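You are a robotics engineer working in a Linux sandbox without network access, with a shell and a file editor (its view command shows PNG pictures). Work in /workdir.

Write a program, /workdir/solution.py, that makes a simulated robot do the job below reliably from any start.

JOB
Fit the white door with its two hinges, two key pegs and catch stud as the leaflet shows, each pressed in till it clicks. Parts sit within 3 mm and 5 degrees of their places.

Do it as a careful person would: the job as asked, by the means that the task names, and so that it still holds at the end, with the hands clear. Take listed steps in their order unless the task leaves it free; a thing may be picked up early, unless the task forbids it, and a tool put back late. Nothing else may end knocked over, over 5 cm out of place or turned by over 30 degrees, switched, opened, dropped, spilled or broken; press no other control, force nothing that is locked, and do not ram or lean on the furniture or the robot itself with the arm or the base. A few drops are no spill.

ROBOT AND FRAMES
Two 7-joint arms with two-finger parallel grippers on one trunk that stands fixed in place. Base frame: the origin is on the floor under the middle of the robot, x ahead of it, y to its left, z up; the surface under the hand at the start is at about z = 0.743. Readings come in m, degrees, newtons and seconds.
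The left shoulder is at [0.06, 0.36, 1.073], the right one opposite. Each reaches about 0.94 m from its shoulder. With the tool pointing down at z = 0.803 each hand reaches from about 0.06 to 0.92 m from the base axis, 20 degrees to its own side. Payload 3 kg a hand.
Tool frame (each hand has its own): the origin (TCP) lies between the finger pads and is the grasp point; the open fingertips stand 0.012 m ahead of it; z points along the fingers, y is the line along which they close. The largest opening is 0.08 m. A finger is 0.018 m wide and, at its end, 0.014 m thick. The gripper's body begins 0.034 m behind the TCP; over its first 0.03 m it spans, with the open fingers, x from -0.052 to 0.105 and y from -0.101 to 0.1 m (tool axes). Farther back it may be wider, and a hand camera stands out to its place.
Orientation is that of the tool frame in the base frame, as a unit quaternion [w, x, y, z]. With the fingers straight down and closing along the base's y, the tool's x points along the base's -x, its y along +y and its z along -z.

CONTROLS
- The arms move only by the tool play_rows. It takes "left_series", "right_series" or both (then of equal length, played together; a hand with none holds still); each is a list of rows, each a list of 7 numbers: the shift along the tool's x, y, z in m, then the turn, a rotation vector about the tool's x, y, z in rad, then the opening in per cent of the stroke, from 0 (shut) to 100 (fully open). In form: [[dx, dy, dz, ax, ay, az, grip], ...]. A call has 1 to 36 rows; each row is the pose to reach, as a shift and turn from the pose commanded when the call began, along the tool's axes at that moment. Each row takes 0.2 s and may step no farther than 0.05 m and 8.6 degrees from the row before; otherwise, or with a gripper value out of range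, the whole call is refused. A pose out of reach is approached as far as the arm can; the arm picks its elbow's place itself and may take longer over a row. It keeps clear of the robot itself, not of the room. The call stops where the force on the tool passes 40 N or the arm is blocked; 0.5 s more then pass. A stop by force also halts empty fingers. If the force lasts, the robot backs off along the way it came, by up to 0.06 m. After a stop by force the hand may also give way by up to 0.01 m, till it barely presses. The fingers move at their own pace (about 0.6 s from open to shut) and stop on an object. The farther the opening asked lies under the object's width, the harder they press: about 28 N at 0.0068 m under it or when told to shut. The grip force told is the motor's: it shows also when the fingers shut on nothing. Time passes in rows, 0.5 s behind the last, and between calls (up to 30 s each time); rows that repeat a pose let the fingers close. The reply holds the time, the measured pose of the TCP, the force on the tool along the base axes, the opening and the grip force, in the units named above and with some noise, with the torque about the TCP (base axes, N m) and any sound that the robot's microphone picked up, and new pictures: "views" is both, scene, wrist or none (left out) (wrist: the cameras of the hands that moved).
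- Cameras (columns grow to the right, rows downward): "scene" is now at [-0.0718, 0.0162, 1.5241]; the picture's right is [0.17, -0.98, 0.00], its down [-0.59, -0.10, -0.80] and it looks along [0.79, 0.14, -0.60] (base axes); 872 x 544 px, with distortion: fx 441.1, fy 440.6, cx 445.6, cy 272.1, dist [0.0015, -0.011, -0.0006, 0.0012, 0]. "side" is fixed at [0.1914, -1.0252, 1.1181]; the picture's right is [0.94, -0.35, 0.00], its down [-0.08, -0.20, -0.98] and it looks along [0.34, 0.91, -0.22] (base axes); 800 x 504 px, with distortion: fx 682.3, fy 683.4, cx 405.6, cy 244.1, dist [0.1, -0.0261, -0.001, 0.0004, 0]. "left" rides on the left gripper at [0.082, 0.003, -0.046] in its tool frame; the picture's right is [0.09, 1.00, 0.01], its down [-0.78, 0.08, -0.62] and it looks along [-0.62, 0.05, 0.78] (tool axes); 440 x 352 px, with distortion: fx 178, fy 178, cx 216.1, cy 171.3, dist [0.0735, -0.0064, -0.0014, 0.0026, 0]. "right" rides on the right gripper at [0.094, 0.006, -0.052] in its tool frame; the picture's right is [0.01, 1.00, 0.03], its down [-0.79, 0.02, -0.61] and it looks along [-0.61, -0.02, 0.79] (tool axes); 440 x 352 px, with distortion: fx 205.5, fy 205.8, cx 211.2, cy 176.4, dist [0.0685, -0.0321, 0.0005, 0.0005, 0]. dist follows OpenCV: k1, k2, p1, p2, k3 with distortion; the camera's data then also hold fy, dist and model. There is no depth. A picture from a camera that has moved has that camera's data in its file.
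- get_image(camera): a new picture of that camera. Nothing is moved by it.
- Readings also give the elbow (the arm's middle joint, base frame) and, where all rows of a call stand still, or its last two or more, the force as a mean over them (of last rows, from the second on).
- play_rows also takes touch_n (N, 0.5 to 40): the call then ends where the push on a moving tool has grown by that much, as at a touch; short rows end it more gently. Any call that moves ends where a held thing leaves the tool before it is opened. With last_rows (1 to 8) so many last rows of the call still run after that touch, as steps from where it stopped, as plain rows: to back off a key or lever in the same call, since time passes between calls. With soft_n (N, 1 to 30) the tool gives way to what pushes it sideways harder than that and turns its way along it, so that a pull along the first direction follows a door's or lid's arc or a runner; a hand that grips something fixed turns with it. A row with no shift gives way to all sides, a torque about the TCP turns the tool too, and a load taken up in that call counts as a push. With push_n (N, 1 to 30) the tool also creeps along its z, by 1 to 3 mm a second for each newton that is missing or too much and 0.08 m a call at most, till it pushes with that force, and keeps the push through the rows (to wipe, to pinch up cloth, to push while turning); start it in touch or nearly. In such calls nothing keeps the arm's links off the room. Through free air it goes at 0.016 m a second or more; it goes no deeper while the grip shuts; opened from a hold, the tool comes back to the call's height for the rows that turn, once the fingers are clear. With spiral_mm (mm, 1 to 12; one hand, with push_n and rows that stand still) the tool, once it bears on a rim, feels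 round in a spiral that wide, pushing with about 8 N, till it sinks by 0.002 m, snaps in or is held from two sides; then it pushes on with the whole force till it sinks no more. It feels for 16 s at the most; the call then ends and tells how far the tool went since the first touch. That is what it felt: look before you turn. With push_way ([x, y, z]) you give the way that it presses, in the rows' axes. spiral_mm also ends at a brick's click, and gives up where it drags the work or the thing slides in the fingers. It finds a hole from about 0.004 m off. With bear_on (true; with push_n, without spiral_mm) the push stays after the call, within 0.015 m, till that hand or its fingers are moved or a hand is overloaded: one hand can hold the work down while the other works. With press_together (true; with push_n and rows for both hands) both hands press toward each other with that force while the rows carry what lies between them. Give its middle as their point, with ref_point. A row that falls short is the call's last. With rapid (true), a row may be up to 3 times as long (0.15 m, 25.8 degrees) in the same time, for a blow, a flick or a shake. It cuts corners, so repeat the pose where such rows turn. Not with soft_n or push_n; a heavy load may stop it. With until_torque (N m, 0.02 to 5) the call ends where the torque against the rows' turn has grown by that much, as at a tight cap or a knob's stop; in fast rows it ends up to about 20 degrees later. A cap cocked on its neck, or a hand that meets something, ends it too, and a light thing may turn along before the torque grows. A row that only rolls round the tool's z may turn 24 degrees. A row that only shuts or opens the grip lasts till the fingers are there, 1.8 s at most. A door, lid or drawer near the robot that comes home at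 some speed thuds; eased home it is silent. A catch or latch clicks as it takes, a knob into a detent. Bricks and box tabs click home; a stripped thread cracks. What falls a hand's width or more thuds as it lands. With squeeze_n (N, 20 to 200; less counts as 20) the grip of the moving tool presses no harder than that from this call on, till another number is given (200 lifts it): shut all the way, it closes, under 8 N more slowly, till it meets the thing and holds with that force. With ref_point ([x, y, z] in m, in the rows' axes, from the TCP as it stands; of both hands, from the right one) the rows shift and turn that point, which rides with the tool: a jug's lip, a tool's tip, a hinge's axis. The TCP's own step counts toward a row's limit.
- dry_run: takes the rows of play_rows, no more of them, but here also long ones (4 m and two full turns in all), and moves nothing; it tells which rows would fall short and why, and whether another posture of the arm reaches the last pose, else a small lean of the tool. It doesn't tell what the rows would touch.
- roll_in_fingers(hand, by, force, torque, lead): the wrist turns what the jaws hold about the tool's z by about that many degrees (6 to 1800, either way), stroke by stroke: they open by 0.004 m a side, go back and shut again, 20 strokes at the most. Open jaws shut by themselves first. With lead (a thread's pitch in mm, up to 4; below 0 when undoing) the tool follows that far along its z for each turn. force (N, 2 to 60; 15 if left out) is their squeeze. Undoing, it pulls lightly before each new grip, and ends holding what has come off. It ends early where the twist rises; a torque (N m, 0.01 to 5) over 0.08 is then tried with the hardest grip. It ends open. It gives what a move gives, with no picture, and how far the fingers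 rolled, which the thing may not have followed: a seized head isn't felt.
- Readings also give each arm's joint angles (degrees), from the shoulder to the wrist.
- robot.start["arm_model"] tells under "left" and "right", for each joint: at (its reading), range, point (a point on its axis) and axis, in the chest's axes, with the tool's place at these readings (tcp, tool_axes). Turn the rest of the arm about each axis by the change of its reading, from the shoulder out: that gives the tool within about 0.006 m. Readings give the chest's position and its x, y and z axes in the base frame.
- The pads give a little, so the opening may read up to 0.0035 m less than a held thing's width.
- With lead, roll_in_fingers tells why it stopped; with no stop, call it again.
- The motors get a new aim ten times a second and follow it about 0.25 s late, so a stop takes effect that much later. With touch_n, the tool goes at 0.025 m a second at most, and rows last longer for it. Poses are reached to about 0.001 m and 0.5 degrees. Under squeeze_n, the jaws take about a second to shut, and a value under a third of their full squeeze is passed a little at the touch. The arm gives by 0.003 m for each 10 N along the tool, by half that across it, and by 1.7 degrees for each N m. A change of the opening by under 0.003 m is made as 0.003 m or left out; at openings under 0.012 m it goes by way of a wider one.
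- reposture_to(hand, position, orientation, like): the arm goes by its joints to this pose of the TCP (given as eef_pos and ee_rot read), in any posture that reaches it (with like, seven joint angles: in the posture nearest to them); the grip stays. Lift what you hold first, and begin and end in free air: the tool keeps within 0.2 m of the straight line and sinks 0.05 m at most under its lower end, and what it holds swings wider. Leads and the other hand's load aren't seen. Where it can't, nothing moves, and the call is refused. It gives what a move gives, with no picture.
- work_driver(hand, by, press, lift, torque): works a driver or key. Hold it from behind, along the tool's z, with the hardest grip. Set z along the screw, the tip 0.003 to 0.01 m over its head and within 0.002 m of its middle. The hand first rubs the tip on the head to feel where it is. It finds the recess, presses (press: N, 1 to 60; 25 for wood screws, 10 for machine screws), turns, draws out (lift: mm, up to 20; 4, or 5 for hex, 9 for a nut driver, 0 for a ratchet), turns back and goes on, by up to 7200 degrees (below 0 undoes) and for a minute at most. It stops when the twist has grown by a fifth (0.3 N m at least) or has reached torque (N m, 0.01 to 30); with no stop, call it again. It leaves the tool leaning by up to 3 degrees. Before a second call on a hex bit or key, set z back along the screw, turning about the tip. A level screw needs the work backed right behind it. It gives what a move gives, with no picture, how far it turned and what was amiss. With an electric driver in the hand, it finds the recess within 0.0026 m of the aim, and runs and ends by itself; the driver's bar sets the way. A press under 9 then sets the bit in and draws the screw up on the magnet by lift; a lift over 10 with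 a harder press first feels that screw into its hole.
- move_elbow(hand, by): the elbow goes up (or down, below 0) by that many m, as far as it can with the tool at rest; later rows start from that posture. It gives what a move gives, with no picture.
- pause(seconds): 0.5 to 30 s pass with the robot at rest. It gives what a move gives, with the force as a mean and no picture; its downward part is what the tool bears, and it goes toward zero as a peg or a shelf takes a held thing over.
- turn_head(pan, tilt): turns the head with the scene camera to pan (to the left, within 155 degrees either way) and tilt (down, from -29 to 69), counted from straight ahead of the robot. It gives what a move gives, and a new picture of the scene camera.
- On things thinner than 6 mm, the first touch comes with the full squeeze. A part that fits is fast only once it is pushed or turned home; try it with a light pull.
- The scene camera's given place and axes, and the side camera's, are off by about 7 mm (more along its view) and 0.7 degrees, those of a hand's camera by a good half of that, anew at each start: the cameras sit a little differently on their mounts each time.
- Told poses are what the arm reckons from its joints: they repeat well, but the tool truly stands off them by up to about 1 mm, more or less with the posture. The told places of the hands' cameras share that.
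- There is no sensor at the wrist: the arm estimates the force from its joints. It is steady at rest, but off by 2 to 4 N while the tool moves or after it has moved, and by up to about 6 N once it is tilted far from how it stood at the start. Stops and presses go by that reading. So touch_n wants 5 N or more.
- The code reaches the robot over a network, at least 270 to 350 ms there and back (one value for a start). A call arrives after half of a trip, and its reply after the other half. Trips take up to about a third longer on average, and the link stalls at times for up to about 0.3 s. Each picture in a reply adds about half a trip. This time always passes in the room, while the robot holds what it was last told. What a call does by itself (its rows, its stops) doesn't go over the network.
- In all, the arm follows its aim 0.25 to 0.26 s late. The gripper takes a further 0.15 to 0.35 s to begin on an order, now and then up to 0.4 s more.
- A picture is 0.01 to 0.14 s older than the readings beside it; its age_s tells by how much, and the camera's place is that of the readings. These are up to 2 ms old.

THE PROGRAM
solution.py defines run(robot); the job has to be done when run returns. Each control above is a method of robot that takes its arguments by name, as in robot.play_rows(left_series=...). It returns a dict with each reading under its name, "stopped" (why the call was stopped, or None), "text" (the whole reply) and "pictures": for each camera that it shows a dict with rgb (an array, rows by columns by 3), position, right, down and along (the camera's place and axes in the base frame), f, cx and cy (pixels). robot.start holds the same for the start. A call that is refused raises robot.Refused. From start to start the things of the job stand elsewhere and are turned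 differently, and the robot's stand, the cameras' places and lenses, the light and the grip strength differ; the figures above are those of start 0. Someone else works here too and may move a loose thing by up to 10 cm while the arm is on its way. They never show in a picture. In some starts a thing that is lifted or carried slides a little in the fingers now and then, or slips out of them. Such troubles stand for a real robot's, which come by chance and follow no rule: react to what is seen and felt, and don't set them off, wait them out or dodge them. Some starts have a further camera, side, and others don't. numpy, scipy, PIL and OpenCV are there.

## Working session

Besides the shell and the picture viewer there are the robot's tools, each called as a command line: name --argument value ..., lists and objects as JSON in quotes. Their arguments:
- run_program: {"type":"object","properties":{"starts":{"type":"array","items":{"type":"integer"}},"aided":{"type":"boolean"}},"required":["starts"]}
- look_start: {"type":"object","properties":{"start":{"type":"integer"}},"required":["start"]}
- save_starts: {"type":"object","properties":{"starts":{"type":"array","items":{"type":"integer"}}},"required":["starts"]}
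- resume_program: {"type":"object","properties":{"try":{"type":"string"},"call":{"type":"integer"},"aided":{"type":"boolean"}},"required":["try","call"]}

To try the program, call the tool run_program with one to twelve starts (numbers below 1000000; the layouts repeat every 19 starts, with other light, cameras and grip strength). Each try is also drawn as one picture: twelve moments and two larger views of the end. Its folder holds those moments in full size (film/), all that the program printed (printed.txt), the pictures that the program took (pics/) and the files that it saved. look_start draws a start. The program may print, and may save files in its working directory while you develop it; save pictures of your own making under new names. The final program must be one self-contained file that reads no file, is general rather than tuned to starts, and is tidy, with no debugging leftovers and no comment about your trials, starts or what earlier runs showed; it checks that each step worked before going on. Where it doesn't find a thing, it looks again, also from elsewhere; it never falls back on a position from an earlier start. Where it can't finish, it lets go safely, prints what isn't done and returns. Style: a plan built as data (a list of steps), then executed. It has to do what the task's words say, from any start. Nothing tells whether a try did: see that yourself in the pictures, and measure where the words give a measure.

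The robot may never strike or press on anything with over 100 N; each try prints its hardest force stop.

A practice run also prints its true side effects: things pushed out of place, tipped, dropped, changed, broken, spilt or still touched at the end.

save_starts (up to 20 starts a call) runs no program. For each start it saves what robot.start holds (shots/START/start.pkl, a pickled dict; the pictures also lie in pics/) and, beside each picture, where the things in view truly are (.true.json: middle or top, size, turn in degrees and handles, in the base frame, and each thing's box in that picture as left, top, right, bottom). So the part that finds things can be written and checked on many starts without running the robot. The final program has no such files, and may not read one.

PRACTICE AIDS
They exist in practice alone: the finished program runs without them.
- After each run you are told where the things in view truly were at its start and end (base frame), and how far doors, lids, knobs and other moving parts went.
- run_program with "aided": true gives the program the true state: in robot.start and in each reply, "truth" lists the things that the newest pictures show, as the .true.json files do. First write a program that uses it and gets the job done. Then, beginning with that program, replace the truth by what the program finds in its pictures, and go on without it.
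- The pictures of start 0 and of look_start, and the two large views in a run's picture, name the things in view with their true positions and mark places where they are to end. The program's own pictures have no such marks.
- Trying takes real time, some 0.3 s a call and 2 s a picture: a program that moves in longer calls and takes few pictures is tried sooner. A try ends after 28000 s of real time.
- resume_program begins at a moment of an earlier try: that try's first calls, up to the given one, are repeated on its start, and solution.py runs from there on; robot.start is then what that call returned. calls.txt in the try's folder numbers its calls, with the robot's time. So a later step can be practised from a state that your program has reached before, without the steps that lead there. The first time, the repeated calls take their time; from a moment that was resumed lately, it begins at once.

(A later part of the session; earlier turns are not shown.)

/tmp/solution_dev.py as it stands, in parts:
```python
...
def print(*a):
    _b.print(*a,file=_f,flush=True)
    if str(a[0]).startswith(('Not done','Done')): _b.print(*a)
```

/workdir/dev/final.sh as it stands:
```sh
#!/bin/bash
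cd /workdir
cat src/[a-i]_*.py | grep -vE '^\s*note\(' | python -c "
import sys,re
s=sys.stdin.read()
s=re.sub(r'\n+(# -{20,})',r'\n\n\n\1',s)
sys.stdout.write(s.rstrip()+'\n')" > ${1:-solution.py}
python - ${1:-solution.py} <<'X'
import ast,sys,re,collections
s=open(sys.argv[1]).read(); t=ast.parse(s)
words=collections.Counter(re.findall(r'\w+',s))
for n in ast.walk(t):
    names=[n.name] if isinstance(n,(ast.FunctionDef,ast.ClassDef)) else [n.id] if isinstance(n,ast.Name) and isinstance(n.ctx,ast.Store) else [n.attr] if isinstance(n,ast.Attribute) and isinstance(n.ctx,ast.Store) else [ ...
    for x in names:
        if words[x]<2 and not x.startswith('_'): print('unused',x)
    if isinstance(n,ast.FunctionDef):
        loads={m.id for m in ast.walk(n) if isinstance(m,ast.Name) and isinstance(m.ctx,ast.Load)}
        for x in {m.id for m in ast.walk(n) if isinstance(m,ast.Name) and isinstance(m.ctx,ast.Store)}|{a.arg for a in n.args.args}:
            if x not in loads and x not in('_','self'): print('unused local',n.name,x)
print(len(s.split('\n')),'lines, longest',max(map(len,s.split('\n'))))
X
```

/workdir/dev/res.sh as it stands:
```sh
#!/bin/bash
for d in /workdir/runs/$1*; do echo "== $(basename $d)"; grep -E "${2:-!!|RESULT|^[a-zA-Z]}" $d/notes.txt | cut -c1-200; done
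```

run_program --starts '[3002,3012,3013,3014]' --aided true

```text
start 3002: the program ran to its end; ended at 813 s after 357 calls; force stops 0; side effects: none; picture: runs/035_start3002/film.png
truly, at the start (base frame, m): catch stud middle [0.71, -0.262, 0.751], turned 93.0 degrees; key peg middle [0.674, -0.165, 0.752], turned 175.0 degrees; key peg middle [0.656, -0.123, 0.752], turned 103.0 degrees; cup hinge middle [0.561, 0.511, 0.753], turned 144.0 degrees; cup hinge middle [0.752, 0.445, 0.753], turned 130.0 degrees; key cupboard door middle [0.729, 0.145, 0.752], turned -80.0 degrees
truly, at the end (base frame, m): catch stud middle [0.628, 0.128, 0.769], turned -172.0 degrees; key peg middle [0.763, 0.151, 0.776], turned 160.0 degrees; key peg middle [0.694, 0.139, 0.776], turned 115.0 degrees; cup hinge middle [0.807, 0.29, 0.794], turned -80.0 degrees; cup hinge middle [0.851, 0.034, 0.794], turned -80.0 degrees
Done: all five fittings have clicked home.

start 3012: the program ran to its end; ended at 947 s after 397 calls; force stops 0; side effects: none; picture: runs/035_start3012/film.png
truly, at the start (base frame, m): catch stud middle [0.608, -0.098, 0.75], turned 149.0 degrees; key peg middle [0.661, -0.146, 0.751], turned -169.0 degrees; key peg middle [0.897, -0.057, 0.751], turned -111.0 degrees; cup hinge middle [0.836, 0.476, 0.752], turned 176.0 degrees; cup hinge middle [0.615, 0.495, 0.752], turned -51.0 degrees; key cupboard door middle [0.723, 0.172, 0.751], turned -84.0 degrees
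truly, at the end (base frame, m): catch stud middle [0.62, 0.163, 0.768], turned -130.0 degrees; key peg middle [0.757, 0.176, 0.775], turned 155.0 degrees; key peg middle [0.687, 0.169, 0.775], turned 160.0 degrees; cup hinge middle [0.811, 0.312, 0.793], turned -84.0 degrees; cup hinge middle [0.836, 0.053, 0.793], turned -84.0 degrees
Done: all five fittings have clicked home.

start 3013: the program ran to its end; ended at 857 s after 366 calls; force stops 0; side effects: none; picture: runs/035_start3013/film.png
truly, at the start (base frame, m): catch stud middle [0.677, -0.32, 0.745], turned -85.0 degrees; key peg middle [0.743, -0.311, 0.747], turned -116.0 degrees; key peg middle [0.616, -0.287, 0.747], turned -170.0 degrees; cup hinge middle [0.695, 0.351, 0.747], turned -22.0 degrees; cup hinge middle [0.926, 0.359, 0.747], turned 151.0 degrees; key cupboard door middle [0.741, 0.024, 0.746], turned -97.0 degrees
truly, at the end (base frame, m): catch stud middle [0.638, 0.037, 0.763], turned 128.0 degrees; key peg middle [0.705, 0.028, 0.77], turned 174.0 degrees; key peg middle [0.774, 0.02, 0.77], turned 143.0 degrees; cup hinge middle [0.826, -0.117, 0.788], turned -97.0 degrees; cup hinge middle [0.857, 0.141, 0.788], turned -97.0 degrees
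Done: all five fittings have clicked home.

start 3014: the program ran to its end; ended at 1077 s after 446 calls; force stops 0; side effects: none; picture: runs/035_start3014/film.png
truly, at the start (base frame, m): catch stud middle [0.644, -0.175, 0.757], turned 109.0 degrees; key peg middle [0.69, -0.196, 0.759], turned -125.0 degrees; key peg middle [0.806, -0.071, 0.759], turned -148.0 degrees; cup hinge middle [0.543, 0.41, 0.759], turned 142.0 degrees; cup hinge middle [0.649, 0.531, 0.759], turned 23.0 degrees; key cupboard door middle [0.699, 0.148, 0.758], turned -83.0 degrees
truly, at the end (base frame, m): catch stud middle [0.597, 0.135, 0.775], turned -142.0 degrees; key peg middle [0.732, 0.152, 0.782], turned -115.0 degrees; key peg middle [0.663, 0.144, 0.782], turned -173.0 degrees; cup hinge middle [0.816, 0.032, 0.8], turned -83.0 degrees; cup hinge middle [0.783, 0.29, 0.8], turned -83.0 degrees
Done: all five fittings have clicked home.
```

```bash
cd /workdir; dev/res.sh 035 'bias|entered|inserted|!!|^[a-zA-Z]' | sed 's/ F \[.*//; s/stopped in row.*hand)//' | cut -c1-110
```

```text
== 035_start3002
     bias 3.7
  89 entered r [ 0.4 -0.   6.1] -9.747e-05
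  93 entered r [ 2.8 -0.4  1.1] 0.004903
  93 inserted r [ 2.8 -0.4  1.1]
     bias -3.7
 144 entered l [ 0.4  0.5 11.4] 0.0005551
 148 entered l [ 2.1 -1.2 11.4] 0.0005551
 152 entered l [-1.9  1.6 11.4] 0.0005551
 156 inserted l [-3.3  3.3 -0.6]
     bias 5
 179 entered l [-0.5  0.4 14.2] -0.002205
 184 entered l [ 0.5 -2.4 14.3] -0.002305
 189 entered l [-0.1  3.  14.3] -0.002305
 194 entered l [ 0.5 -5.4 14.2] -0.002205
 199 entered l [-0.1  5.4 10.1] 0.001895
 204 inserted l [-0.5  5.7  2.1]
     bias -4
 255 entered l [-0.1 -0.1 11.7] -0.0002448
 259 entered l [ 3.4 -0.2 10.4] 0.001055
 263 entered l [-2.7  0.2 11.8] -0.0003448
 267 entered l [ 5.2  0.3 11.5] -4.484e-05
 272 inserted l [3.7 0.9 0.7]
     bias 6
 337 entered l [ 0.4 -0.5 11.6] -0.000143
 341 entered l [ 2.7  0.  11.8] -0.000343
 345 entered l [-2.1  0.5 11.6] -0.000143
 349 entered l [5.5 0.1 2.1] 0.009357
 353 inserted l [ 6.  -0.1  0.8]
Done: all five fittings have clicked home.
cpu 79
== 035_start3012
     bias 3.7
  91 entered l [-0.3 -0.3  5.6] 0.0004215
  96 entered l [2.3 1.4 5.9] 0.0001215
 101 entered l [-2.2 -2.5 -0.2] 0.006222
 101 inserted l [-2.2 -2.5 -0.2]
     bias -3.7
 150 entered l [-0.3  0.2 11.9] 9.125e-05
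 154 entered l [ 2.  -1.4 12. ] -8.749e-06
 158 entered l [-1.8  2.2  9.9] 0.002091
 162 inserted l [-2.8  2.6 -0.3]
     bias 5
 203 entered r [0.6 0.1 7.7] 0.004271
 207 inserted r [-1.  -0.8 -2.8]
     bias -4
 258 entered l [-0.4 -0.  10.8] 0.000742
 262 entered l [ 2.4 -0.2 10.9] 0.000642
 266 entered l [-2.  -0.5 10.7] 0.000842
 270 entered l [ 5.  -0.4  1.4] 0.01014
 273 inserted l [4.1 0.  0.2]
 290 !! play_rows : the held thing left the tool
fit the left hinge: the cup hinge has slipped out of the fingers
     bias 6
 378 entered l [ 0.3  0.5 11.6] -0.0001068
 382 entered l [ 2.7  0.8 11.7] -0.0002068
 386 entered l [-1.9 -0.1 11.4] 9.318e-05
 390 entered l [ 5.9 -0.   2.2] 0.009293
 393 inserted l [ 4.9 -0.   0.6]
Done: all five fittings have clicked home.
cpu 114
== 035_start3013
     bias 3.7
  87 entered r [-0.4  0.3  6.3] 6.7e-05
  92 entered r [ 1.9 -0.7  5.8] 0.000567
  97 entered r [-2.4  1.7  0.2] 0.006167
  97 inserted r [-2.4  1.7  0.2]
     bias -3.7
 144 entered l [ 0.4 -0.4 11.4] 0.00063
 148 entered l [ 1.7 -1.5 11.3] 0.00073
 152 entered l [-2.4  2.2 10.1] 0.00193
 157 inserted l [-3.5  2.6 -0.6]
     bias 5
 201 entered l [-0.3 -0.  11.4] 0.00063
 205 entered l [ 3.1 -0.7 11.6] 0.00043
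 210 entered l [-2.3  0.5 11.6] 0.00043
 214 entered l [ 5.9 -1.3  8.3] 0.00373
 218 inserted l [ 4.5 -0.9 -0.5]
     bias -4
 263 entered r [ 0.5 -0.1 11.2] 0.0002648
 267 entered r [ 2.5  0.2 11.3] 0.0001648
 271 entered r [-2.  -0.  11.1] 0.0003648
 275 entered r [ 5.3 -0.4 11.3] 0.0001648
 279 entered r [-4.2 -0.5  1.6] 0.009865
 283 inserted r [-3.8 -0.2  0.5]
     bias 6
 342 entered l [ 0.4 -0.1 12. ] -0.0004703
 346 entered l [ 3.1  0.4 11.7] -0.0001703
 350 entered l [-2.2  0.2 11.9] -0.0003703
 354 entered l [ 5.5  0.1 12. ] -0.0004703
 358 entered l [-4.8 -0.2  2.3] 0.00923
 362 inserted l [-4.8 -0.3  1.1]
Done: all five fittings have clicked home.
cpu 82
== 035_start3014
     bias 3.7
  90 entered l [ 0.4 -0.7  6.5] -0.0004663
  95 entered l [2.9 0.9 0.1] 0.005934
  95 inserted l [2.9 0.9 0.1]
     bias -3.7
 145 entered r [-0.2  0.1 11.4] 0.0006005
 149 entered r [ 1.8  1.5 11.6] 0.0004005
 153 entered r [-1.4 -1.9 11.5] 0.0005005
 157 entered r [ 4.3  3.3 11.4] 0.0006005
 161 entered r [-3.9 -3.7  7.4] 0.0046
 164 inserted r [-4.6 -4.2 -0.2]
     bias 5
 206 entered r [ 0.3  0.3 11.7] 0.0003005
 210 entered r [ 2.7  0.6 11.7] 0.0003005
 214 entered r [-2.5 -0.2 11.7] 0.0003005
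 218 entered r [5.2 1.3 8.3] 0.0037
 221 inserted r [ 4.6  0.9 -0.3]
 236 !! play_rows : the held thing left the tool
fit the right hinge: the cup hinge has slipped out of the fingers
     bias -4
 324 entered l [-1.3 -0.4 33.5] -0.02197
fit the right hinge: the cup hinge does not meet the door where it should
     bias 6
 376 entered l [ 0.1  0.4 12.3] -0.0007667
 380 entered l [ 3.   0.1 12.2] -0.0006667
 384 entered l [-2.1 -0.1 12.4] -0.0008667
 388 entered l [ 5.   0.1 12.2] -0.0006667
 392 entered l [-5.2 -0.2  2.8] 0.008733
 396 inserted l [-5.6 -0.   1.3]
 439 entered l [ 0.4 -0.2  2.6] 0.008936
 442 inserted l [-0.3 -0.1  0.9]
Done: all five fittings have clicked home.
cpu 142
```

```bash
cd /workdir; awk '$1>=222 && $1<=377 || /^fit/' runs/035_start3014/notes.txt | cut -c1-190; awk '$1>=158 && $1<=180' runs/035_start3002/notes.txt | cut -c1-190
```

```text
 223 RESULT key peg True true[-0.1 -0.7 -0.2] dtilt 0
 224 plan l:w17z72a87/0->inge1(-35,-95,180) l:w17z64a-15/0->inge0(102,-130,0)
 228 look l inge0(-122,278,-135)0.89 d[0.  0.2 0. ] r[-0. -0.  0.] true[-0.7 -0.3  0.9] dtilt 0 w 0.08
 231 hover l inge0(-123,278,-136)0.69 d[-0.2 -0.2 -1. ] r[-0.3 -0.   0.1] true[-0.7 -0.6  0.9] dtilt 0 w 0.0449
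 235 shut l 0.017 553.6 F [-1.  0.  2.] w 0.0176 
 236 !! play_rows stopped in row 12 (left hand): the held thing left the tool
fit the right hinge: the cup hinge has slipped out of the fingers
 264 survey inge0(-100,293,-150)0.77 inge0(-2,386,106)0.74 inge3(39,-269,-1)0.27
 264 plan l:w17z42a102/0->inge0(0,89,-90) l:w17z72a72/0->inge1(-35,-95,180) l:w17z64a-15/0->inge0(102,-130,0)
 267 look l inge0(-100,293,-150)0.82 d[-0. -0. -0.] r[-0.1  0.   0. ] true[-0.8  0.1  0.3] dtilt 0 w 0.08
 270 hover l inge0(-100,294,-150)0.78 d[ 0.1 -0.3  0.7] r[-0.2 -0.   0. ] true[-0.8  0.1  0.3] dtilt 0 w 0.0449
 274 shut l 0.017 667.2 F [-1.  0.  2.] w 0.0181 
 278 down l [0.8 0.2 0. ] F [-1.  1. -0.] w 0.0181 stopped in row 14 (left hand): touch
 284 look l inge0(0,89,-90)0.92 d[0.  0.5 0. ] r[-0.4 -0.   0.1] true[-0.7 -0.5  0.7] dtilt 0 w 0.08
 287 hover l inge0(0,89,-90)0.61 d[ 0.1 -0.   0.5] r[ 0.1 -0.  -0. ] true[-0.7 -1.   0.6] dtilt 0 w 0.0449
 291 shut l 0.017 708.6 F [-3.  1.  3.] w 0.0174 
 300 down l [-0.1  0.1 -0.2] F [-1.  5.  4.] w 0.0174 stopped in row 12 (left hand): touch
 311 hole left [-0.7  0.1]
 313 look l inge1(-34,-95,-179)0.69 d[-1.1  0.2  0. ] r[0.  0.  0.7] true[-0.3  0.7 -0.3] dtilt 0 w 0.08
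 316 hover l inge1(-34,-96,180)0.71 d[-0.4  0.5  0. ] r[ 0.   0.  -0.8] true[ 0.8  0.5 -0.3] dtilt 0 w 0.0449
 320 shut l 0.017 771.9 F [-1.  0.  2.] w 0.0181 
 324 entered l [-1.3 -0.4 33.5] -0.02197 F [-1.  1.  2.] w 0.0174 stopped in row 3 (left hand): touch
fit the right hinge: the cup hinge does not meet the door where it should
 327 down l [ 0.  -0.9 21.7] F [-1.  2.  2.] w 0.0174 stopped in row 9 (left hand): touch
 359 standing inge0(101,-130,0) 
 359 survey inge0(-2,386,105)0.69 inge1(-35,-95,0)0.67 inge3(-56,-77,94)0.22
 359 plan l:w17z64a-15/0->inge0(102,-130,0)
 362 hole left [-0.6 -0.1]
 364 look l inge1(-35,-95,0)0.71 d[ 0.8 -0.4  0. ] r[ 0.   0.  -0.4] true[-0.4 -0.6 -0.3] dtilt 0 w 0.08
 367 hover l inge1(-35,-96,0)0.78 d[-0.6 -0.4  0. ] r[0.  0.  0.1] true[-1.2 -0.3 -0.3] dtilt 0 w 0.0449
 371 shut l 0.017 903.6 F [-1.  1.  1.] w 0.0181 
 376 entered l [ 0.1  0.4 12.3] -0.0007667 F [-1.  2.  2.] w 0.0181 stopped in row 8 (left hand): touch
 377 rim l [-0.3  0.6 12.3] -0.0007667 F [-2.  3. 10.] w 0.0181 
 158 RESULT key peg True true[0.8 0.3 0.3] dtilt 0
 159 plan l:w13z30a50/0->peg0(-35,0,0)
 163 hole left [ 0.2 -0.1]
 165 look l peg0(-117,-251,13)0.81 d[-0.   0.6  0.2] r[ 0.3 -0.   0. ] true[-0.8  1.   0. ] dtilt -0 w 0.0799
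 168 hover l peg0(-118,-252,13)0.70 d[-0.1 -0.   1.6] r[ 0.1 -0.   0. ] true[-0.8  0.4 -0.1] dtilt -0 w 0.041
 172 shut l 0.013 405.5 F [0. 1. 3.] w 0.0119 
 176 held l peg0(-35,-3,90)0.72 d[-2.7  0.3 -2.9] r[0. 0. 0.] true[-2.9 -0.3 -2.1] dtilt -0 w 0.0115
 179 entered l [-0.5  0.4 14.2] -0.002205 F [-1. -1.  2.] w 0.0115 stopped in row 6 (left hand): touch
 180 rim l [-0.5  0.3 14.2] -0.002205 F [-0. -1. 10.] w 0.0115 
```

```bash
cd /workdir; sed -i 's/^_BIAS=.*/_BIAS=[]/' dev/dbg.py; cp -r src src_036; dev/final.sh; python -c "import ast;ast.parse(open('solution.py').read())"; grep -n "note(\|_BIAS\|pickle\|open(" solution.py; cp solution.py /tmp/final_036.py
```

```text
1976 lines, longest 120
```

run_program --starts '[2012,2013,2014,2015,2016,2017,2018,2019,2020,2021,2022,2023]'

```text
start 2012: the program ran to its end; ended at 760 s after 312 calls; force stops 0; side effects: none; picture: runs/036_start2012/film.png
truly, at the start (base frame, m): catch stud middle [0.713, -0.009, 0.741], turned -124.0 degrees; key peg middle [0.74, -0.124, 0.742], turned -44.0 degrees; key peg middle [0.594, -0.067, 0.742], turned 147.0 degrees; cup hinge middle [0.591, 0.485, 0.742], turned 101.0 degrees; cup hinge middle [0.715, 0.568, 0.742], turned -37.0 degrees; key cupboard door middle [0.692, 0.219, 0.742], turned -82.0 degrees; clogged element middle [0.793, -0.53, 0.812], turned -82.0 degrees
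truly, at the end (base frame, m): catch stud middle [0.59, 0.205, 0.758], turned 158.0 degrees; key peg middle [0.656, 0.214, 0.766], turned -144.0 degrees; key peg middle [0.726, 0.224, 0.766], turned 115.0 degrees; cup hinge middle [0.775, 0.362, 0.783], turned -82.0 degrees; cup hinge middle [0.811, 0.104, 0.783], turned -82.0 degrees
Done: all five fittings have clicked home.

start 2013: the program ran to its end; ended at 719 s after 288 calls; force stops 0; side effects: none; picture: runs/036_start2013/film.png
truly, at the start (base frame, m): catch stud middle [0.825, -0.141, 0.744], turned -145.0 degrees; key peg middle [0.867, -0.084, 0.745], turned -102.0 degrees; key peg middle [0.612, -0.143, 0.745], turned -117.0 degrees; cup hinge middle [0.6, 0.48, 0.745], turned 119.0 degrees; cup hinge middle [0.715, 0.493, 0.745], turned -177.0 degrees; key cupboard door middle [0.7, 0.21, 0.745], turned -82.0 degrees
truly, at the end (base frame, m): catch stud middle [0.598, 0.196, 0.761], turned 157.0 degrees; key peg middle [0.664, 0.205, 0.768], turned -172.0 degrees; key peg middle [0.734, 0.215, 0.768], turned 84.0 degrees; cup hinge middle [0.819, 0.096, 0.786], turned -82.0 degrees; cup hinge middle [0.782, 0.353, 0.786], turned -82.0 degrees
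Done: all five fittings have clicked home.

start 2014: the program ran to its end; ended at 711 s after 288 calls; force stops 0; side effects: none; picture: runs/036_start2014/film.png
truly, at the start (base frame, m): catch stud middle [0.71, -0.262, 0.751], turned 93.0 degrees; key peg middle [0.674, -0.165, 0.752], turned 175.0 degrees; key peg middle [0.656, -0.123, 0.752], turned 103.0 degrees; cup hinge middle [0.561, 0.511, 0.753], turned 144.0 degrees; cup hinge middle [0.752, 0.445, 0.753], turned 130.0 degrees; key cupboard door middle [0.729, 0.145, 0.752], turned -80.0 degrees
truly, at the end (base frame, m): catch stud middle [0.628, 0.128, 0.769], turned -169.0 degrees; key peg middle [0.762, 0.151, 0.776], turned 160.0 degrees; key peg middle [0.694, 0.139, 0.776], turned 115.0 degrees; cup hinge middle [0.807, 0.291, 0.794], turned -80.0 degrees; cup hinge middle [0.851, 0.034, 0.794], turned -81.0 degrees
Done: all five fittings have clicked home.

start 2015: the program ran to its end; ended at 758 s after 308 calls; force stops 0; side effects: none; picture: runs/036_start2015/film.png
truly, at the start (base frame, m): catch stud middle [0.647, -0.421, 0.746], turned -137.0 degrees; key peg middle [0.538, -0.406, 0.747], turned 161.0 degrees; key peg middle [0.713, -0.414, 0.747], turned -94.0 degrees; cup hinge middle [0.788, 0.218, 0.747], turned 70.0 degrees; cup hinge middle [0.623, 0.261, 0.747], turned -42.0 degrees; key cupboard door middle [0.711, -0.082, 0.747], turned -100.0 degrees
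truly, at the end (base frame, m): catch stud middle [0.61, -0.064, 0.763], turned 125.0 degrees; key peg middle [0.745, -0.087, 0.771], turned -85.0 degrees; key peg middle [0.676, -0.075, 0.771], turned 140.0 degrees; cup hinge middle [0.833, 0.03, 0.788], turned -100.0 degrees; cup hinge middle [0.789, -0.227, 0.788], turned -100.0 degrees
Done: all five fittings have clicked home.

start 2016: the program ran to its end; ended at 779 s after 329 calls; force stops 0; side effects: none; picture: runs/036_start2016/film.png
truly, at the start (base frame, m): catch stud middle [0.808, -0.251, 0.751], turned -157.0 degrees; key peg middle [0.845, -0.075, 0.752], turned -134.0 degrees; key peg middle [0.797, -0.085, 0.752], turned -89.0 degrees; cup hinge middle [0.622, 0.443, 0.753], turned -136.0 degrees; cup hinge middle [0.82, 0.472, 0.753], turned 0.0 degrees; key cupboard door middle [0.701, 0.143, 0.752], turned -80.0 degrees
truly, at the end (base frame, m): catch stud middle [0.6, 0.126, 0.768], turned 146.0 degrees; key peg middle [0.665, 0.137, 0.776], turned -154.0 degrees; key peg middle [0.735, 0.149, 0.776], turned -141.0 degrees; cup hinge middle [0.823, 0.032, 0.794], turned -80.0 degrees; cup hinge middle [0.78, 0.289, 0.794], turned -80.0 degrees
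Done: all five fittings have clicked home.

start 2017: the program ran to its end; ended at 710 s after 291 calls; force stops 0; side effects: none; picture: runs/036_start2017/film.png
truly, at the start (base frame, m): catch stud middle [0.807, -0.268, 0.744], turned -89.0 degrees; key peg middle [0.669, -0.297, 0.746], turned -107.0 degrees; key peg middle [0.577, -0.266, 0.746], turned 131.0 degrees; cup hinge middle [0.765, 0.354, 0.746], turned -36.0 degrees; cup hinge middle [0.883, 0.273, 0.746], turned -116.0 degrees; key cupboard door middle [0.723, 0.037, 0.745], turned -98.0 degrees
truly, at the end (base frame, m): catch stud middle [0.621, 0.051, 0.762], turned 128.0 degrees; key peg middle [0.687, 0.042, 0.769], turned 173.0 degrees; key peg middle [0.757, 0.032, 0.769], turned -86.0 degrees; cup hinge middle [0.806, -0.106, 0.787], turned -98.0 degrees; cup hinge middle [0.842, 0.152, 0.787], turned -98.0 degrees
Done: all five fittings have clicked home.

start 2018: the program ran to its end; ended at 804 s after 319 calls; force stops 0; side effects: none; picture: runs/036_start2018/film.png
truly, at the start (base frame, m): catch stud middle [0.719, -0.065, 0.747], turned -128.0 degrees; key peg middle [0.627, -0.152, 0.749], turned 158.0 degrees; key peg middle [0.891, 0.079, 0.749], turned 62.0 degrees; cup hinge middle [0.557, 0.507, 0.749], turned -44.0 degrees; cup hinge middle [0.695, 0.487, 0.749], turned 48.0 degrees; key cupboard door middle [0.713, 0.18, 0.748], turned -80.0 degrees
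truly, at the end (base frame, m): catch stud middle [0.612, 0.163, 0.765], turned -170.0 degrees; key peg middle [0.747, 0.187, 0.772], turned 159.0 degrees; key peg middle [0.678, 0.175, 0.772], turned -140.0 degrees; cup hinge middle [0.836, 0.07, 0.79], turned -80.0 degrees; cup hinge middle [0.791, 0.327, 0.79], turned -80.0 degrees
Done: all five fittings have clicked home.

start 2019: the program ran to its end; ended at 770 s after 308 calls; force stops 0; side effects: none; picture: runs/036_start2019/film.png
truly, at the start (base frame, m): catch stud middle [0.56, -0.204, 0.757], turned -112.0 degrees; key peg middle [0.785, -0.149, 0.758], turned -75.0 degrees; key peg middle [0.76, -0.278, 0.758], turned -21.0 degrees; cup hinge middle [0.718, 0.368, 0.758], turned 155.0 degrees; cup hinge middle [0.928, 0.353, 0.758], turned 50.0 degrees; key cupboard door middle [0.732, 0.078, 0.758], turned -91.0 degrees
truly, at the end (base frame, m): catch stud middle [0.629, 0.08, 0.774], turned -153.0 degrees; key peg middle [0.696, 0.079, 0.782], turned 179.0 degrees; key peg middle [0.766, 0.077, 0.781], turned -151.0 degrees; cup hinge middle [0.831, -0.054, 0.799], turned -91.0 degrees; cup hinge middle [0.836, 0.206, 0.799], turned -91.0 degrees
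Done: all five fittings have clicked home.

start 2020: the program ran to its end; ended at 687 s after 273 calls; force stops 0; side effects: none; picture: runs/036_start2020/film.png
truly, at the start (base frame, m): catch stud middle [0.669, -0.197, 0.757], turned 70.0 degrees; key peg middle [0.806, -0.252, 0.759], turned 11.0 degrees; key peg middle [0.65, -0.311, 0.759], turned -55.0 degrees; cup hinge middle [0.692, 0.302, 0.759], turned -100.0 degrees; cup hinge middle [0.921, 0.333, 0.759], turned -54.0 degrees; key cupboard door middle [0.747, 0.038, 0.758], turned -100.0 degrees
truly, at the end (base frame, m): catch stud middle [0.646, 0.055, 0.775], turned -177.0 degrees; key peg middle [0.712, 0.043, 0.782], turned 170.0 degrees; key peg middle [0.781, 0.031, 0.782], turned -130.0 degrees; cup hinge middle [0.825, -0.109, 0.8], turned -100.0 degrees; cup hinge middle [0.87, 0.147, 0.8], turned -100.0 degrees
Done: all five fittings have clicked home.

start 2021: the program ran to its end; ended at 752 s after 305 calls; force stops 0; side effects: none; picture: runs/036_start2021/film.png
truly, at the start (base frame, m): catch stud middle [0.6, -0.287, 0.743], turned -13.0 degrees; key peg middle [0.893, -0.251, 0.745], turned -78.0 degrees; key peg middle [0.684, -0.238, 0.745], turned 176.0 degrees; cup hinge middle [0.68, 0.358, 0.745], turned 150.0 degrees; cup hinge middle [0.809, 0.291, 0.745], turned -54.0 degrees; key cupboard door middle [0.757, -0.005, 0.744], turned -93.0 degrees
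truly, at the end (base frame, m): catch stud middle [0.654, 0.0, 0.761], turned 131.0 degrees; key peg middle [0.721, -0.003, 0.768], turned 177.0 degrees; key peg middle [0.791, -0.007, 0.768], turned 86.0 degrees; cup hinge middle [0.865, 0.119, 0.786], turned -93.0 degrees; cup hinge middle [0.851, -0.141, 0.786], turned -93.0 degrees
Done: all five fittings have clicked home.

start 2022: the program ran to its end; ended at 765 s after 302 calls; force stops 1, the hardest at 40 N; side effects: none; picture: runs/036_start2022/film.png
truly, at the start (base frame, m): catch stud middle [0.608, -0.313, 0.755], turned 137.0 degrees; key peg middle [0.753, -0.25, 0.756], turned -126.0 degrees; key peg middle [0.699, -0.344, 0.756], turned -9.0 degrees; cup hinge middle [0.69, 0.321, 0.756], turned -54.0 degrees; cup hinge middle [0.821, 0.291, 0.756], turned 123.0 degrees; key cupboard door middle [0.753, 0.001, 0.756], turned -96.0 degrees
truly, at the end (base frame, m): catch stud middle [0.651, 0.012, 0.772], turned 172.0 degrees; key peg middle [0.718, 0.004, 0.779], turned 174.0 degrees; key peg middle [0.787, -0.003, 0.779], turned 114.0 degrees; cup hinge middle [0.84, -0.14, 0.797], turned -96.0 degrees; cup hinge middle [0.869, 0.119, 0.797], turned -96.0 degrees
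Done: all five fittings have clicked home.

start 2023: the program ran to its end; ended at 840 s after 342 calls; force stops 0; side effects: none; picture: runs/036_start2023/film.png
truly, at the start (base frame, m): catch stud middle [0.684, -0.385, 0.753], turned -103.0 degrees; key peg middle [0.753, -0.486, 0.754], turned -126.0 degrees; key peg middle [0.755, -0.442, 0.754], turned -16.0 degrees; cup hinge middle [0.895, 0.087, 0.754], turned -16.0 degrees; cup hinge middle [0.779, 0.127, 0.754], turned 43.0 degrees; clogged element middle [0.528, -0.869, 0.824], turned -105.0 degrees; key cupboard door middle [0.728, -0.14, 0.754], turned -105.0 degrees
truly, at the end (base frame, m): catch stud middle [0.63, -0.114, 0.77], turned -150.0 degrees; key peg middle [0.762, -0.15, 0.777], turned -60.0 degrees; key peg middle [0.695, -0.132, 0.777], turned 165.0 degrees; cup hinge middle [0.861, -0.041, 0.795], turned -105.0 degrees; cup hinge middle [0.794, -0.293, 0.795], turned -105.0 degrees
Done: all five fittings have clicked home.
```

```bash
cd /workdir; ls runs/036_start2022; for d in runs/036_*; do echo "== $d"; cat $d/printed.txt; done; grep -n -i -E "force on the tool|stopped|thud|pop" runs/036_start2022/calls.txt | head -20; sed -n 1,3p runs/036_start2022/calls.txt | cut -c1-300
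cat > /tmp/chk.py <<'X'
import numpy as np
D={2012:((.692,.219,.742,-82),[(.59,.205,.758),(.656,.214,.766),(.726,.224,.766),(.775,.362,.783),(.811,.104,.783)]),
2013:((.7,.21,.745,-82),[(.598,.196,.761),(.664,.205,.768),(.734,.215,.768),(.819,.096,.786),(.782,.353,.786)]),
2014:((.729,.145,.752,-80),[(.628,.128,.769),(.762,.151,.776),(.694,.139,.776),(.807,.291,.794),(.851,.034,.794)]),
2015:((.711,-.082,.747,-100),[(.61,-.064,.763),(.745,-.087,.771),(.676,-.075,.771),(.833,.03,.788),(.789,-.227,.788)]),
2016:((.701,.143,.752,-80),[(.6,.126,.768),(.665,.137,.776),(.735,.149,.776),(.823,.032,.794),(.78,.289,.794)]),
2017:((.723,.037,.745,-98),[(.621,.051,.762),(.687,.042,.769),(.757,.032,.769),(.806,-.106,.787),(.842,.152,.787)]),
2018:((.713,.18,.748,-80),[(.612,.163,.765),(.747,.187,.772),(.678,.175,.772),(.836,.07,.79),(.791,.327,.79)]),
2019:((.732,.078,.758,-91),[(.629,.08,.774),(.696,.079,.782),(.766,.077,.781),(.831,-.054,.799),(.836,.206,.799)]),
2020:((.747,.038,.758,-100),[(.646,.055,.775),(.712,.043,.782),(.781,.031,.782),(.825,-.109,.8),(.87,.147,.8)]),
2021:((.757,-.005,.744,-93),[(.654,0,.761),(.721,-.003,.768),(.791,-.007,.768),(.865,.119,.786),(.851,-.141,.786)]),
2022:((.753,.001,.756,-96),[(.651,.012,.772),(.718,.004,.779),(.787,-.003,.779),(.84,-.14,.797),(.869,.119,.797)]),
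2023:((.728,-.14,.754,-105),[(.63,-.114,.77),(.762,-.15,.777),(.695,-.132,.777),(.861,-.041,.795),(.794,-.293,.795)])}
H=np.array([(-102,0,16.5),(35,0,24),(-35,0,24),(102.5,130,42),(102.5,-130,42)])
for s,(d,ps) in D.items():
    a=np.radians(d[3]+90); R=np.array([[np.cos(a),np.sin(a),0],[-np.sin(a),np.cos(a),0],[0,0,1]])
    q=(np.array(ps)-d[:3])@R.T*1000; e=np.linalg.norm(q[:,None]-H,axis=2)
    print(s,e.min(1).round(1),sorted(e.argmin(1).tolist()))
X
python /tmp/chk.py
```

```text
calls.txt
film
film.png
pics
printed.txt
solution.py
== runs/036_start2012
Done: all five fittings have clicked home.
== runs/036_start2013
Done: all five fittings have clicked home.
== runs/036_start2014
Done: all five fittings have clicked home.
== runs/036_start2015
Done: all five fittings have clicked home.
== runs/036_start2016
Done: all five fittings have clicked home.
== runs/036_start2017
Done: all five fittings have clicked home.
== runs/036_start2018
Done: all five fittings have clicked home.
== runs/036_start2019
Done: all five fittings have clicked home.
== runs/036_start2020
Done: all five fittings have clicked home.
== runs/036_start2021
Done: all five fittings have clicked home.
== runs/036_start2022
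Done: all five fittings have clicked home.
== runs/036_start2023
Done: all five fittings have clicked home.
1 1.7 s play_rows
2 4.0 s play_rows
3 5.5 s turn_head
2012 [1.1 1.3 0.7 1.1 1.3] [0, 1, 2, 3, 4]
2013 [1.1 1.7 1.2 1.3 1.7] [0, 1, 2, 3, 4]
2014 [1.  1.5 0.5 0.4 1.7] [0, 1, 2, 3, 4]
2015 [0.8 1.2 1.1 2.5 1.3] [0, 1, 2, 3, 4]
2016 [1.  1.5 0.5 1.7 0.7] [0, 1, 2, 3, 4]
2017 [1.1 1.3 0.7 0.4 0.8] [0, 1, 2, 3, 4]
2018 [1.  1.  1.2 0.6 1.2] [0, 1, 2, 3, 4]
2019 [1.2 1.1 1.5 1.6 1.3] [0, 1, 2, 3, 4]
2020 [1.  1.2 1.  1.2 1.3] [0, 1, 2, 3, 4]
2021 [1.3 1.1 1.  1.2 1.8] [0, 1, 2, 3, 4]
2022 [0.8 1.2 1.3 2.  1.2] [0, 1, 2, 3, 4]
2023 [0.8 1.4 1.7 1.1 1.5] [0, 1, 2, 3, 4]
```

View /workdir/runs/036_start2022/film.png

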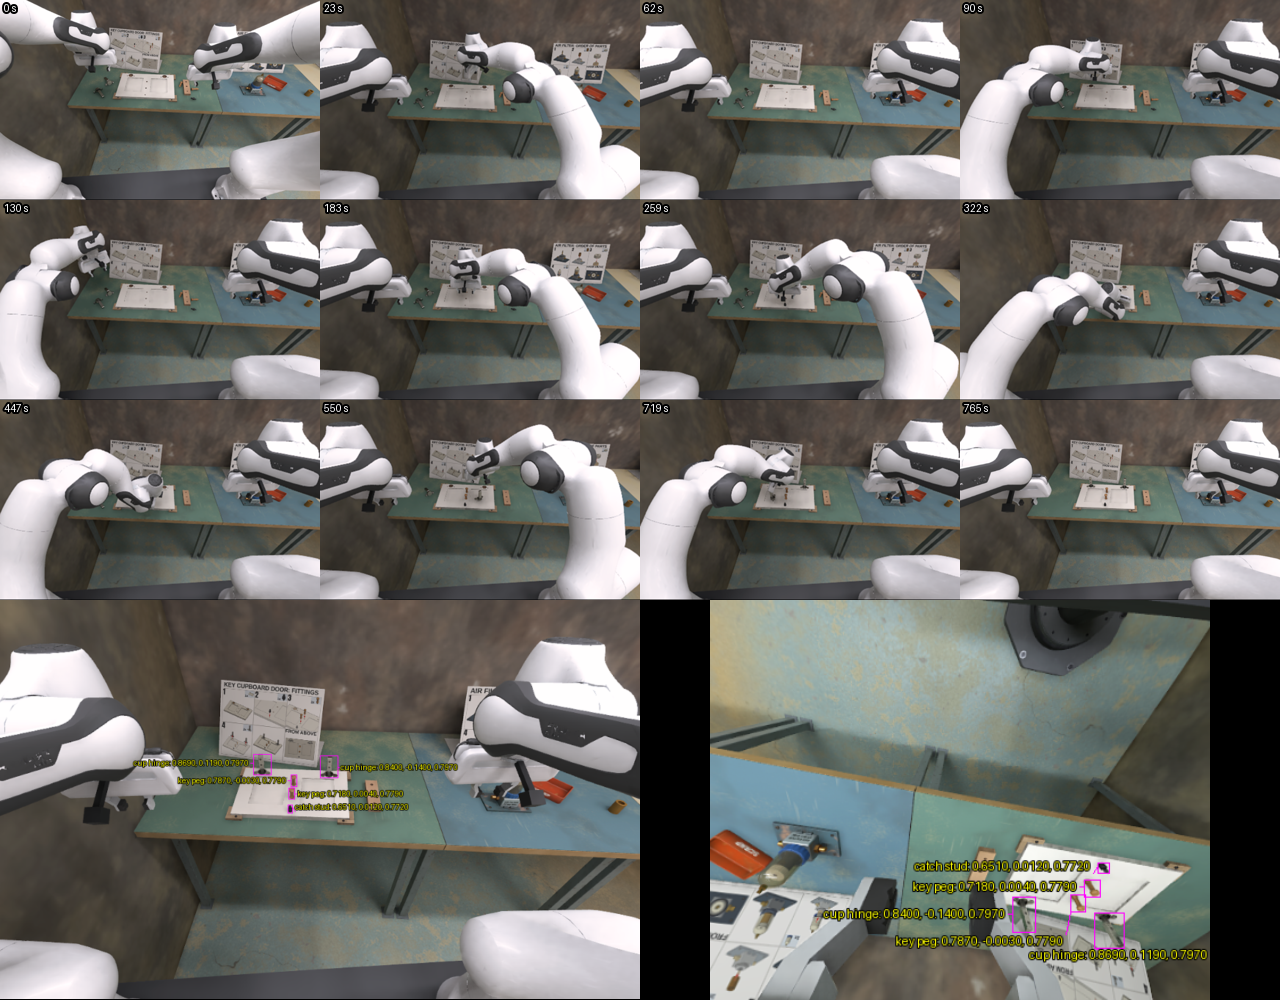

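run_program --starts '[3015,3016,3017,3018,3019,3020,2024,2025,2026,2027,2028,2029]'

```text
start 3015: the program ran to its end; ended at 780 s after 321 calls; force stops 0; side effects: none; picture: runs/037_start3015/film.png
truly, at the start (base frame, m): catch stud middle [0.799, -0.273, 0.75], turned 120.0 degrees; key peg middle [0.851, -0.304, 0.751], turned -33.0 degrees; key peg middle [0.755, -0.356, 0.751], turned 155.0 degrees; cup hinge middle [0.692, 0.289, 0.752], turned -43.0 degrees; cup hinge middle [0.824, 0.363, 0.752], turned -152.0 degrees; key cupboard door middle [0.74, 0.003, 0.751], turned -96.0 degrees
truly, at the end (base frame, m): catch stud middle [0.637, 0.014, 0.768], turned -155.0 degrees; key peg middle [0.704, 0.007, 0.775], turned 159.0 degrees; key peg middle [0.774, -0.001, 0.775], turned 113.0 degrees; cup hinge middle [0.827, -0.137, 0.793], turned -96.0 degrees; cup hinge middle [0.855, 0.121, 0.793], turned -96.0 degrees
Done: all five fittings have clicked home.

start 3016: the program ran to its end; ended at 907 s after 362 calls; force stops 0; side effects: none; picture: runs/037_start3016/film.png
truly, at the start (base frame, m): catch stud middle [0.856, -0.348, 0.742], turned -160.0 degrees; key peg middle [0.836, -0.187, 0.743], turned -125.0 degrees; key peg middle [0.912, -0.188, 0.743], turned -65.0 degrees; cup hinge middle [0.735, 0.403, 0.743], turned -89.0 degrees; cup hinge middle [0.803, 0.437, 0.743], turned -153.0 degrees; key cupboard door middle [0.787, 0.058, 0.743], turned -88.0 degrees
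truly, at the end (base frame, m): catch stud middle [0.684, 0.055, 0.759], turned -151.0 degrees; key peg middle [0.751, 0.057, 0.766], turned 151.0 degrees; key peg middle [0.821, 0.059, 0.766], turned 92.0 degrees; cup hinge middle [0.892, -0.069, 0.784], turned -89.0 degrees; cup hinge middle [0.885, 0.191, 0.784], turned -89.0 degrees
fit the right hinge: the cup hinge does not meet the door where it should
Done: all five fittings have clicked home.

start 3017: the program ran to its end; ended at 733 s after 297 calls; force stops 0; side effects: none; picture: runs/037_start3017/film.png
truly, at the start (base frame, m): catch stud middle [0.785, -0.449, 0.749], turned 30.0 degrees; key peg middle [0.62, -0.321, 0.751], turned -88.0 degrees; key peg middle [0.841, -0.249, 0.751], turned -105.0 degrees; cup hinge middle [0.699, 0.21, 0.751], turned 152.0 degrees; cup hinge middle [0.877, 0.252, 0.751], turned 160.0 degrees; key cupboard door middle [0.715, -0.085, 0.75], turned -104.0 degrees
truly, at the end (base frame, m): catch stud middle [0.615, -0.061, 0.767], turned 165.0 degrees; key peg middle [0.68, -0.076, 0.774], turned -179.0 degrees; key peg middle [0.748, -0.093, 0.774], turned 77.0 degrees; cup hinge middle [0.783, -0.235, 0.792], turned -103.0 degrees; cup hinge middle [0.844, 0.018, 0.792], turned -103.0 degrees
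Done: all five fittings have clicked home.

start 3018: the program ran to its end; ended at 1010 s after 409 calls; force stops 0; side effects: none; picture: runs/037_start3018/film.png
truly, at the start (base frame, m): catch stud middle [0.901, -0.141, 0.745], turned -16.0 degrees; key peg middle [0.622, -0.083, 0.746], turned -152.0 degrees; key peg middle [0.729, -0.05, 0.746], turned -120.0 degrees; cup hinge middle [0.82, 0.539, 0.746], turned 159.0 degrees; cup hinge middle [0.668, 0.484, 0.746], turned 34.0 degrees; key cupboard door middle [0.741, 0.193, 0.746], turned -83.0 degrees
truly, at the end (base frame, m): catch stud middle [0.64, 0.18, 0.762], turned -38.0 degrees; key peg middle [0.706, 0.188, 0.77], turned -143.0 degrees; key peg middle [0.775, 0.198, 0.769], turned 128.0 degrees; cup hinge middle [0.825, 0.335, 0.787], turned -83.0 degrees; cup hinge middle [0.859, 0.078, 0.787], turned -83.0 degrees
fit the left hinge: the cup hinge does not meet the door where it should
Done: all five fittings have clicked home.

start 3019: the program ran to its end; ended at 807 s after 317 calls; force stops 0; side effects: none; picture: runs/037_start3019/film.png
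truly, at the start (base frame, m): catch stud middle [0.713, -0.009, 0.741], turned -124.0 degrees; key peg middle [0.74, -0.124, 0.742], turned -44.0 degrees; key peg middle [0.594, -0.067, 0.742], turned 147.0 degrees; cup hinge middle [0.59, 0.485, 0.742], turned 101.0 degrees; cup hinge middle [0.714, 0.569, 0.742], turned -37.0 degrees; key cupboard door middle [0.692, 0.219, 0.742], turned -82.0 degrees
truly, at the end (base frame, m): catch stud middle [0.591, 0.205, 0.758], turned -172.0 degrees; key peg middle [0.657, 0.214, 0.765], turned -142.0 degrees; key peg middle [0.727, 0.224, 0.765], turned 114.0 degrees; cup hinge middle [0.775, 0.362, 0.783], turned -82.0 degrees; cup hinge middle [0.812, 0.105, 0.783], turned -82.0 degrees
Done: all five fittings have clicked home.

start 3020: the program ran to its end; ended at 725 s after 287 calls; force stops 0; side effects: none; picture: runs/037_start3020/film.png
truly, at the start (base frame, m): catch stud middle [0.825, -0.141, 0.744], turned -145.0 degrees; key peg middle [0.867, -0.084, 0.745], turned -102.0 degrees; key peg middle [0.612, -0.143, 0.745], turned -117.0 degrees; cup hinge middle [0.6, 0.48, 0.745], turned 119.0 degrees; cup hinge middle [0.715, 0.493, 0.745], turned -177.0 degrees; key cupboard door middle [0.7, 0.21, 0.745], turned -82.0 degrees
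truly, at the end (base frame, m): catch stud middle [0.599, 0.196, 0.761], turned 155.0 degrees; key peg middle [0.665, 0.205, 0.768], turned -172.0 degrees; key peg middle [0.734, 0.215, 0.768], turned 82.0 degrees; cup hinge middle [0.819, 0.096, 0.786], turned -82.0 degrees; cup hinge middle [0.783, 0.353, 0.786], turned -82.0 degrees
Done: all five fittings have clicked home.

start 2024: the program ran to its end; ended at 945 s after 380 calls; force stops 0; side effects: none; picture: runs/037_start2024/film.png
truly, at the start (base frame, m): catch stud middle [0.608, -0.098, 0.75], turned 149.0 degrees; key peg middle [0.661, -0.146, 0.751], turned -169.0 degrees; key peg middle [0.897, -0.057, 0.751], turned -111.0 degrees; cup hinge middle [0.836, 0.476, 0.752], turned 176.0 degrees; cup hinge middle [0.615, 0.495, 0.752], turned -51.0 degrees; key cupboard door middle [0.723, 0.172, 0.751], turned -84.0 degrees
truly, at the end (base frame, m): catch stud middle [0.621, 0.163, 0.768], turned -130.0 degrees; key peg middle [0.757, 0.176, 0.775], turned 156.0 degrees; key peg middle [0.687, 0.169, 0.775], turned 154.0 degrees; cup hinge middle [0.812, 0.312, 0.793], turned -84.0 degrees; cup hinge middle [0.837, 0.053, 0.793], turned -84.0 degrees
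fit the left hinge: the cup hinge has slipped out of the fingers
Done: all five fittings have clicked home.

start 2025: the program ran to its end; ended at 766 s after 296 calls; force stops 0; side effects: none; picture: runs/037_start2025/film.png
truly, at the start (base frame, m): catch stud middle [0.677, -0.32, 0.745], turned -85.0 degrees; key peg middle [0.743, -0.311, 0.747], turned -116.0 degrees; key peg middle [0.616, -0.287, 0.747], turned -170.0 degrees; cup hinge middle [0.695, 0.351, 0.747], turned -22.0 degrees; cup hinge middle [0.926, 0.359, 0.747], turned 151.0 degrees; key cupboard door middle [0.741, 0.024, 0.746], turned -97.0 degrees
truly, at the end (base frame, m): catch stud middle [0.638, 0.037, 0.763], turned 128.0 degrees; key peg middle [0.705, 0.028, 0.77], turned 173.0 degrees; key peg middle [0.774, 0.02, 0.77], turned 143.0 degrees; cup hinge middle [0.826, -0.117, 0.788], turned -97.0 degrees; cup hinge middle [0.857, 0.141, 0.788], turned -97.0 degrees
Done: all five fittings have clicked home.

start 2026: the program ran to its end; ended at 817 s after 321 calls; force stops 0; side effects: none; picture: runs/037_start2026/film.png
truly, at the start (base frame, m): catch stud middle [0.644, -0.175, 0.757], turned 109.0 degrees; key peg middle [0.69, -0.197, 0.759], turned -125.0 degrees; key peg middle [0.806, -0.071, 0.759], turned -148.0 degrees; cup hinge middle [0.543, 0.41, 0.759], turned 142.0 degrees; cup hinge middle [0.649, 0.531, 0.759], turned 23.0 degrees; key cupboard door middle [0.699, 0.148, 0.758], turned -83.0 degrees
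truly, at the end (base frame, m): catch stud middle [0.597, 0.135, 0.775], turned -146.0 degrees; key peg middle [0.732, 0.152, 0.782], turned -113.0 degrees; key peg middle [0.663, 0.143, 0.782], turned -173.0 degrees; cup hinge middle [0.816, 0.031, 0.8], turned -83.0 degrees; cup hinge middle [0.783, 0.289, 0.8], turned -83.0 degrees
fit the left hinge: the cup hinge has slipped out of the fingers
Done: all five fittings have clicked home.

start 2027: the program ran to its end; ended at 762 s after 301 calls; force stops 0; side effects: none; picture: runs/037_start2027/film.png
truly, at the start (base frame, m): catch stud middle [0.799, -0.273, 0.75], turned 120.0 degrees; key peg middle [0.851, -0.304, 0.751], turned -33.0 degrees; key peg middle [0.755, -0.356, 0.751], turned 155.0 degrees; cup hinge middle [0.692, 0.289, 0.752], turned -43.0 degrees; cup hinge middle [0.824, 0.363, 0.752], turned -152.0 degrees; clogged element middle [0.653, -0.748, 0.821], turned -96.0 degrees; key cupboard door middle [0.74, 0.003, 0.751], turned -96.0 degrees
truly, at the end (base frame, m): catch stud middle [0.637, 0.014, 0.768], turned -125.0 degrees; key peg middle [0.773, -0.001, 0.775], turned 84.0 degrees; key peg middle [0.704, 0.007, 0.775], turned -171.0 degrees; cup hinge middle [0.826, -0.138, 0.793], turned -96.0 degrees; cup hinge middle [0.855, 0.121, 0.793], turned -96.0 degrees
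Done: all five fittings have clicked home.

start 2028: the program ran to its end; ended at 874 s after 361 calls; force stops 1, the hardest at 40 N; side effects: none; picture: runs/037_start2028/film.png
truly, at the start (base frame, m): catch stud middle [0.856, -0.348, 0.742], turned -160.0 degrees; key peg middle [0.836, -0.187, 0.743], turned -125.0 degrees; key peg middle [0.912, -0.188, 0.743], turned -65.0 degrees; cup hinge middle [0.735, 0.403, 0.743], turned -89.0 degrees; cup hinge middle [0.803, 0.437, 0.743], turned -153.0 degrees; key cupboard door middle [0.787, 0.058, 0.743], turned -88.0 degrees
truly, at the end (base frame, m): catch stud middle [0.684, 0.054, 0.759], turned 179.0 degrees; key peg middle [0.751, 0.056, 0.766], turned 152.0 degrees; key peg middle [0.821, 0.058, 0.766], turned 91.0 degrees; cup hinge middle [0.892, -0.07, 0.784], turned -88.0 degrees; cup hinge middle [0.885, 0.19, 0.784], turned -88.0 degrees
fit the left hinge: the cup hinge has slipped out of the fingers
Done: all five fittings have clicked home.

start 2029: the program ran to its end; ended at 793 s after 316 calls; force stops 0; side effects: none; picture: runs/037_start2029/film.png
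truly, at the start (base frame, m): catch stud middle [0.785, -0.449, 0.749], turned 30.0 degrees; key peg middle [0.62, -0.321, 0.751], turned -88.0 degrees; key peg middle [0.841, -0.249, 0.751], turned -105.0 degrees; cup hinge middle [0.699, 0.21, 0.751], turned 152.0 degrees; cup hinge middle [0.877, 0.252, 0.751], turned 160.0 degrees; key cupboard door middle [0.715, -0.085, 0.75], turned -104.0 degrees
truly, at the end (base frame, m): catch stud middle [0.615, -0.06, 0.767], turned 167.0 degrees; key peg middle [0.68, -0.076, 0.775], turned -164.0 degrees; key peg middle [0.748, -0.093, 0.774], turned 78.0 degrees; cup hinge middle [0.783, -0.235, 0.792], turned -103.0 degrees; cup hinge middle [0.844, 0.018, 0.792], turned -104.0 degrees
Done: all five fittings have clicked home.
```

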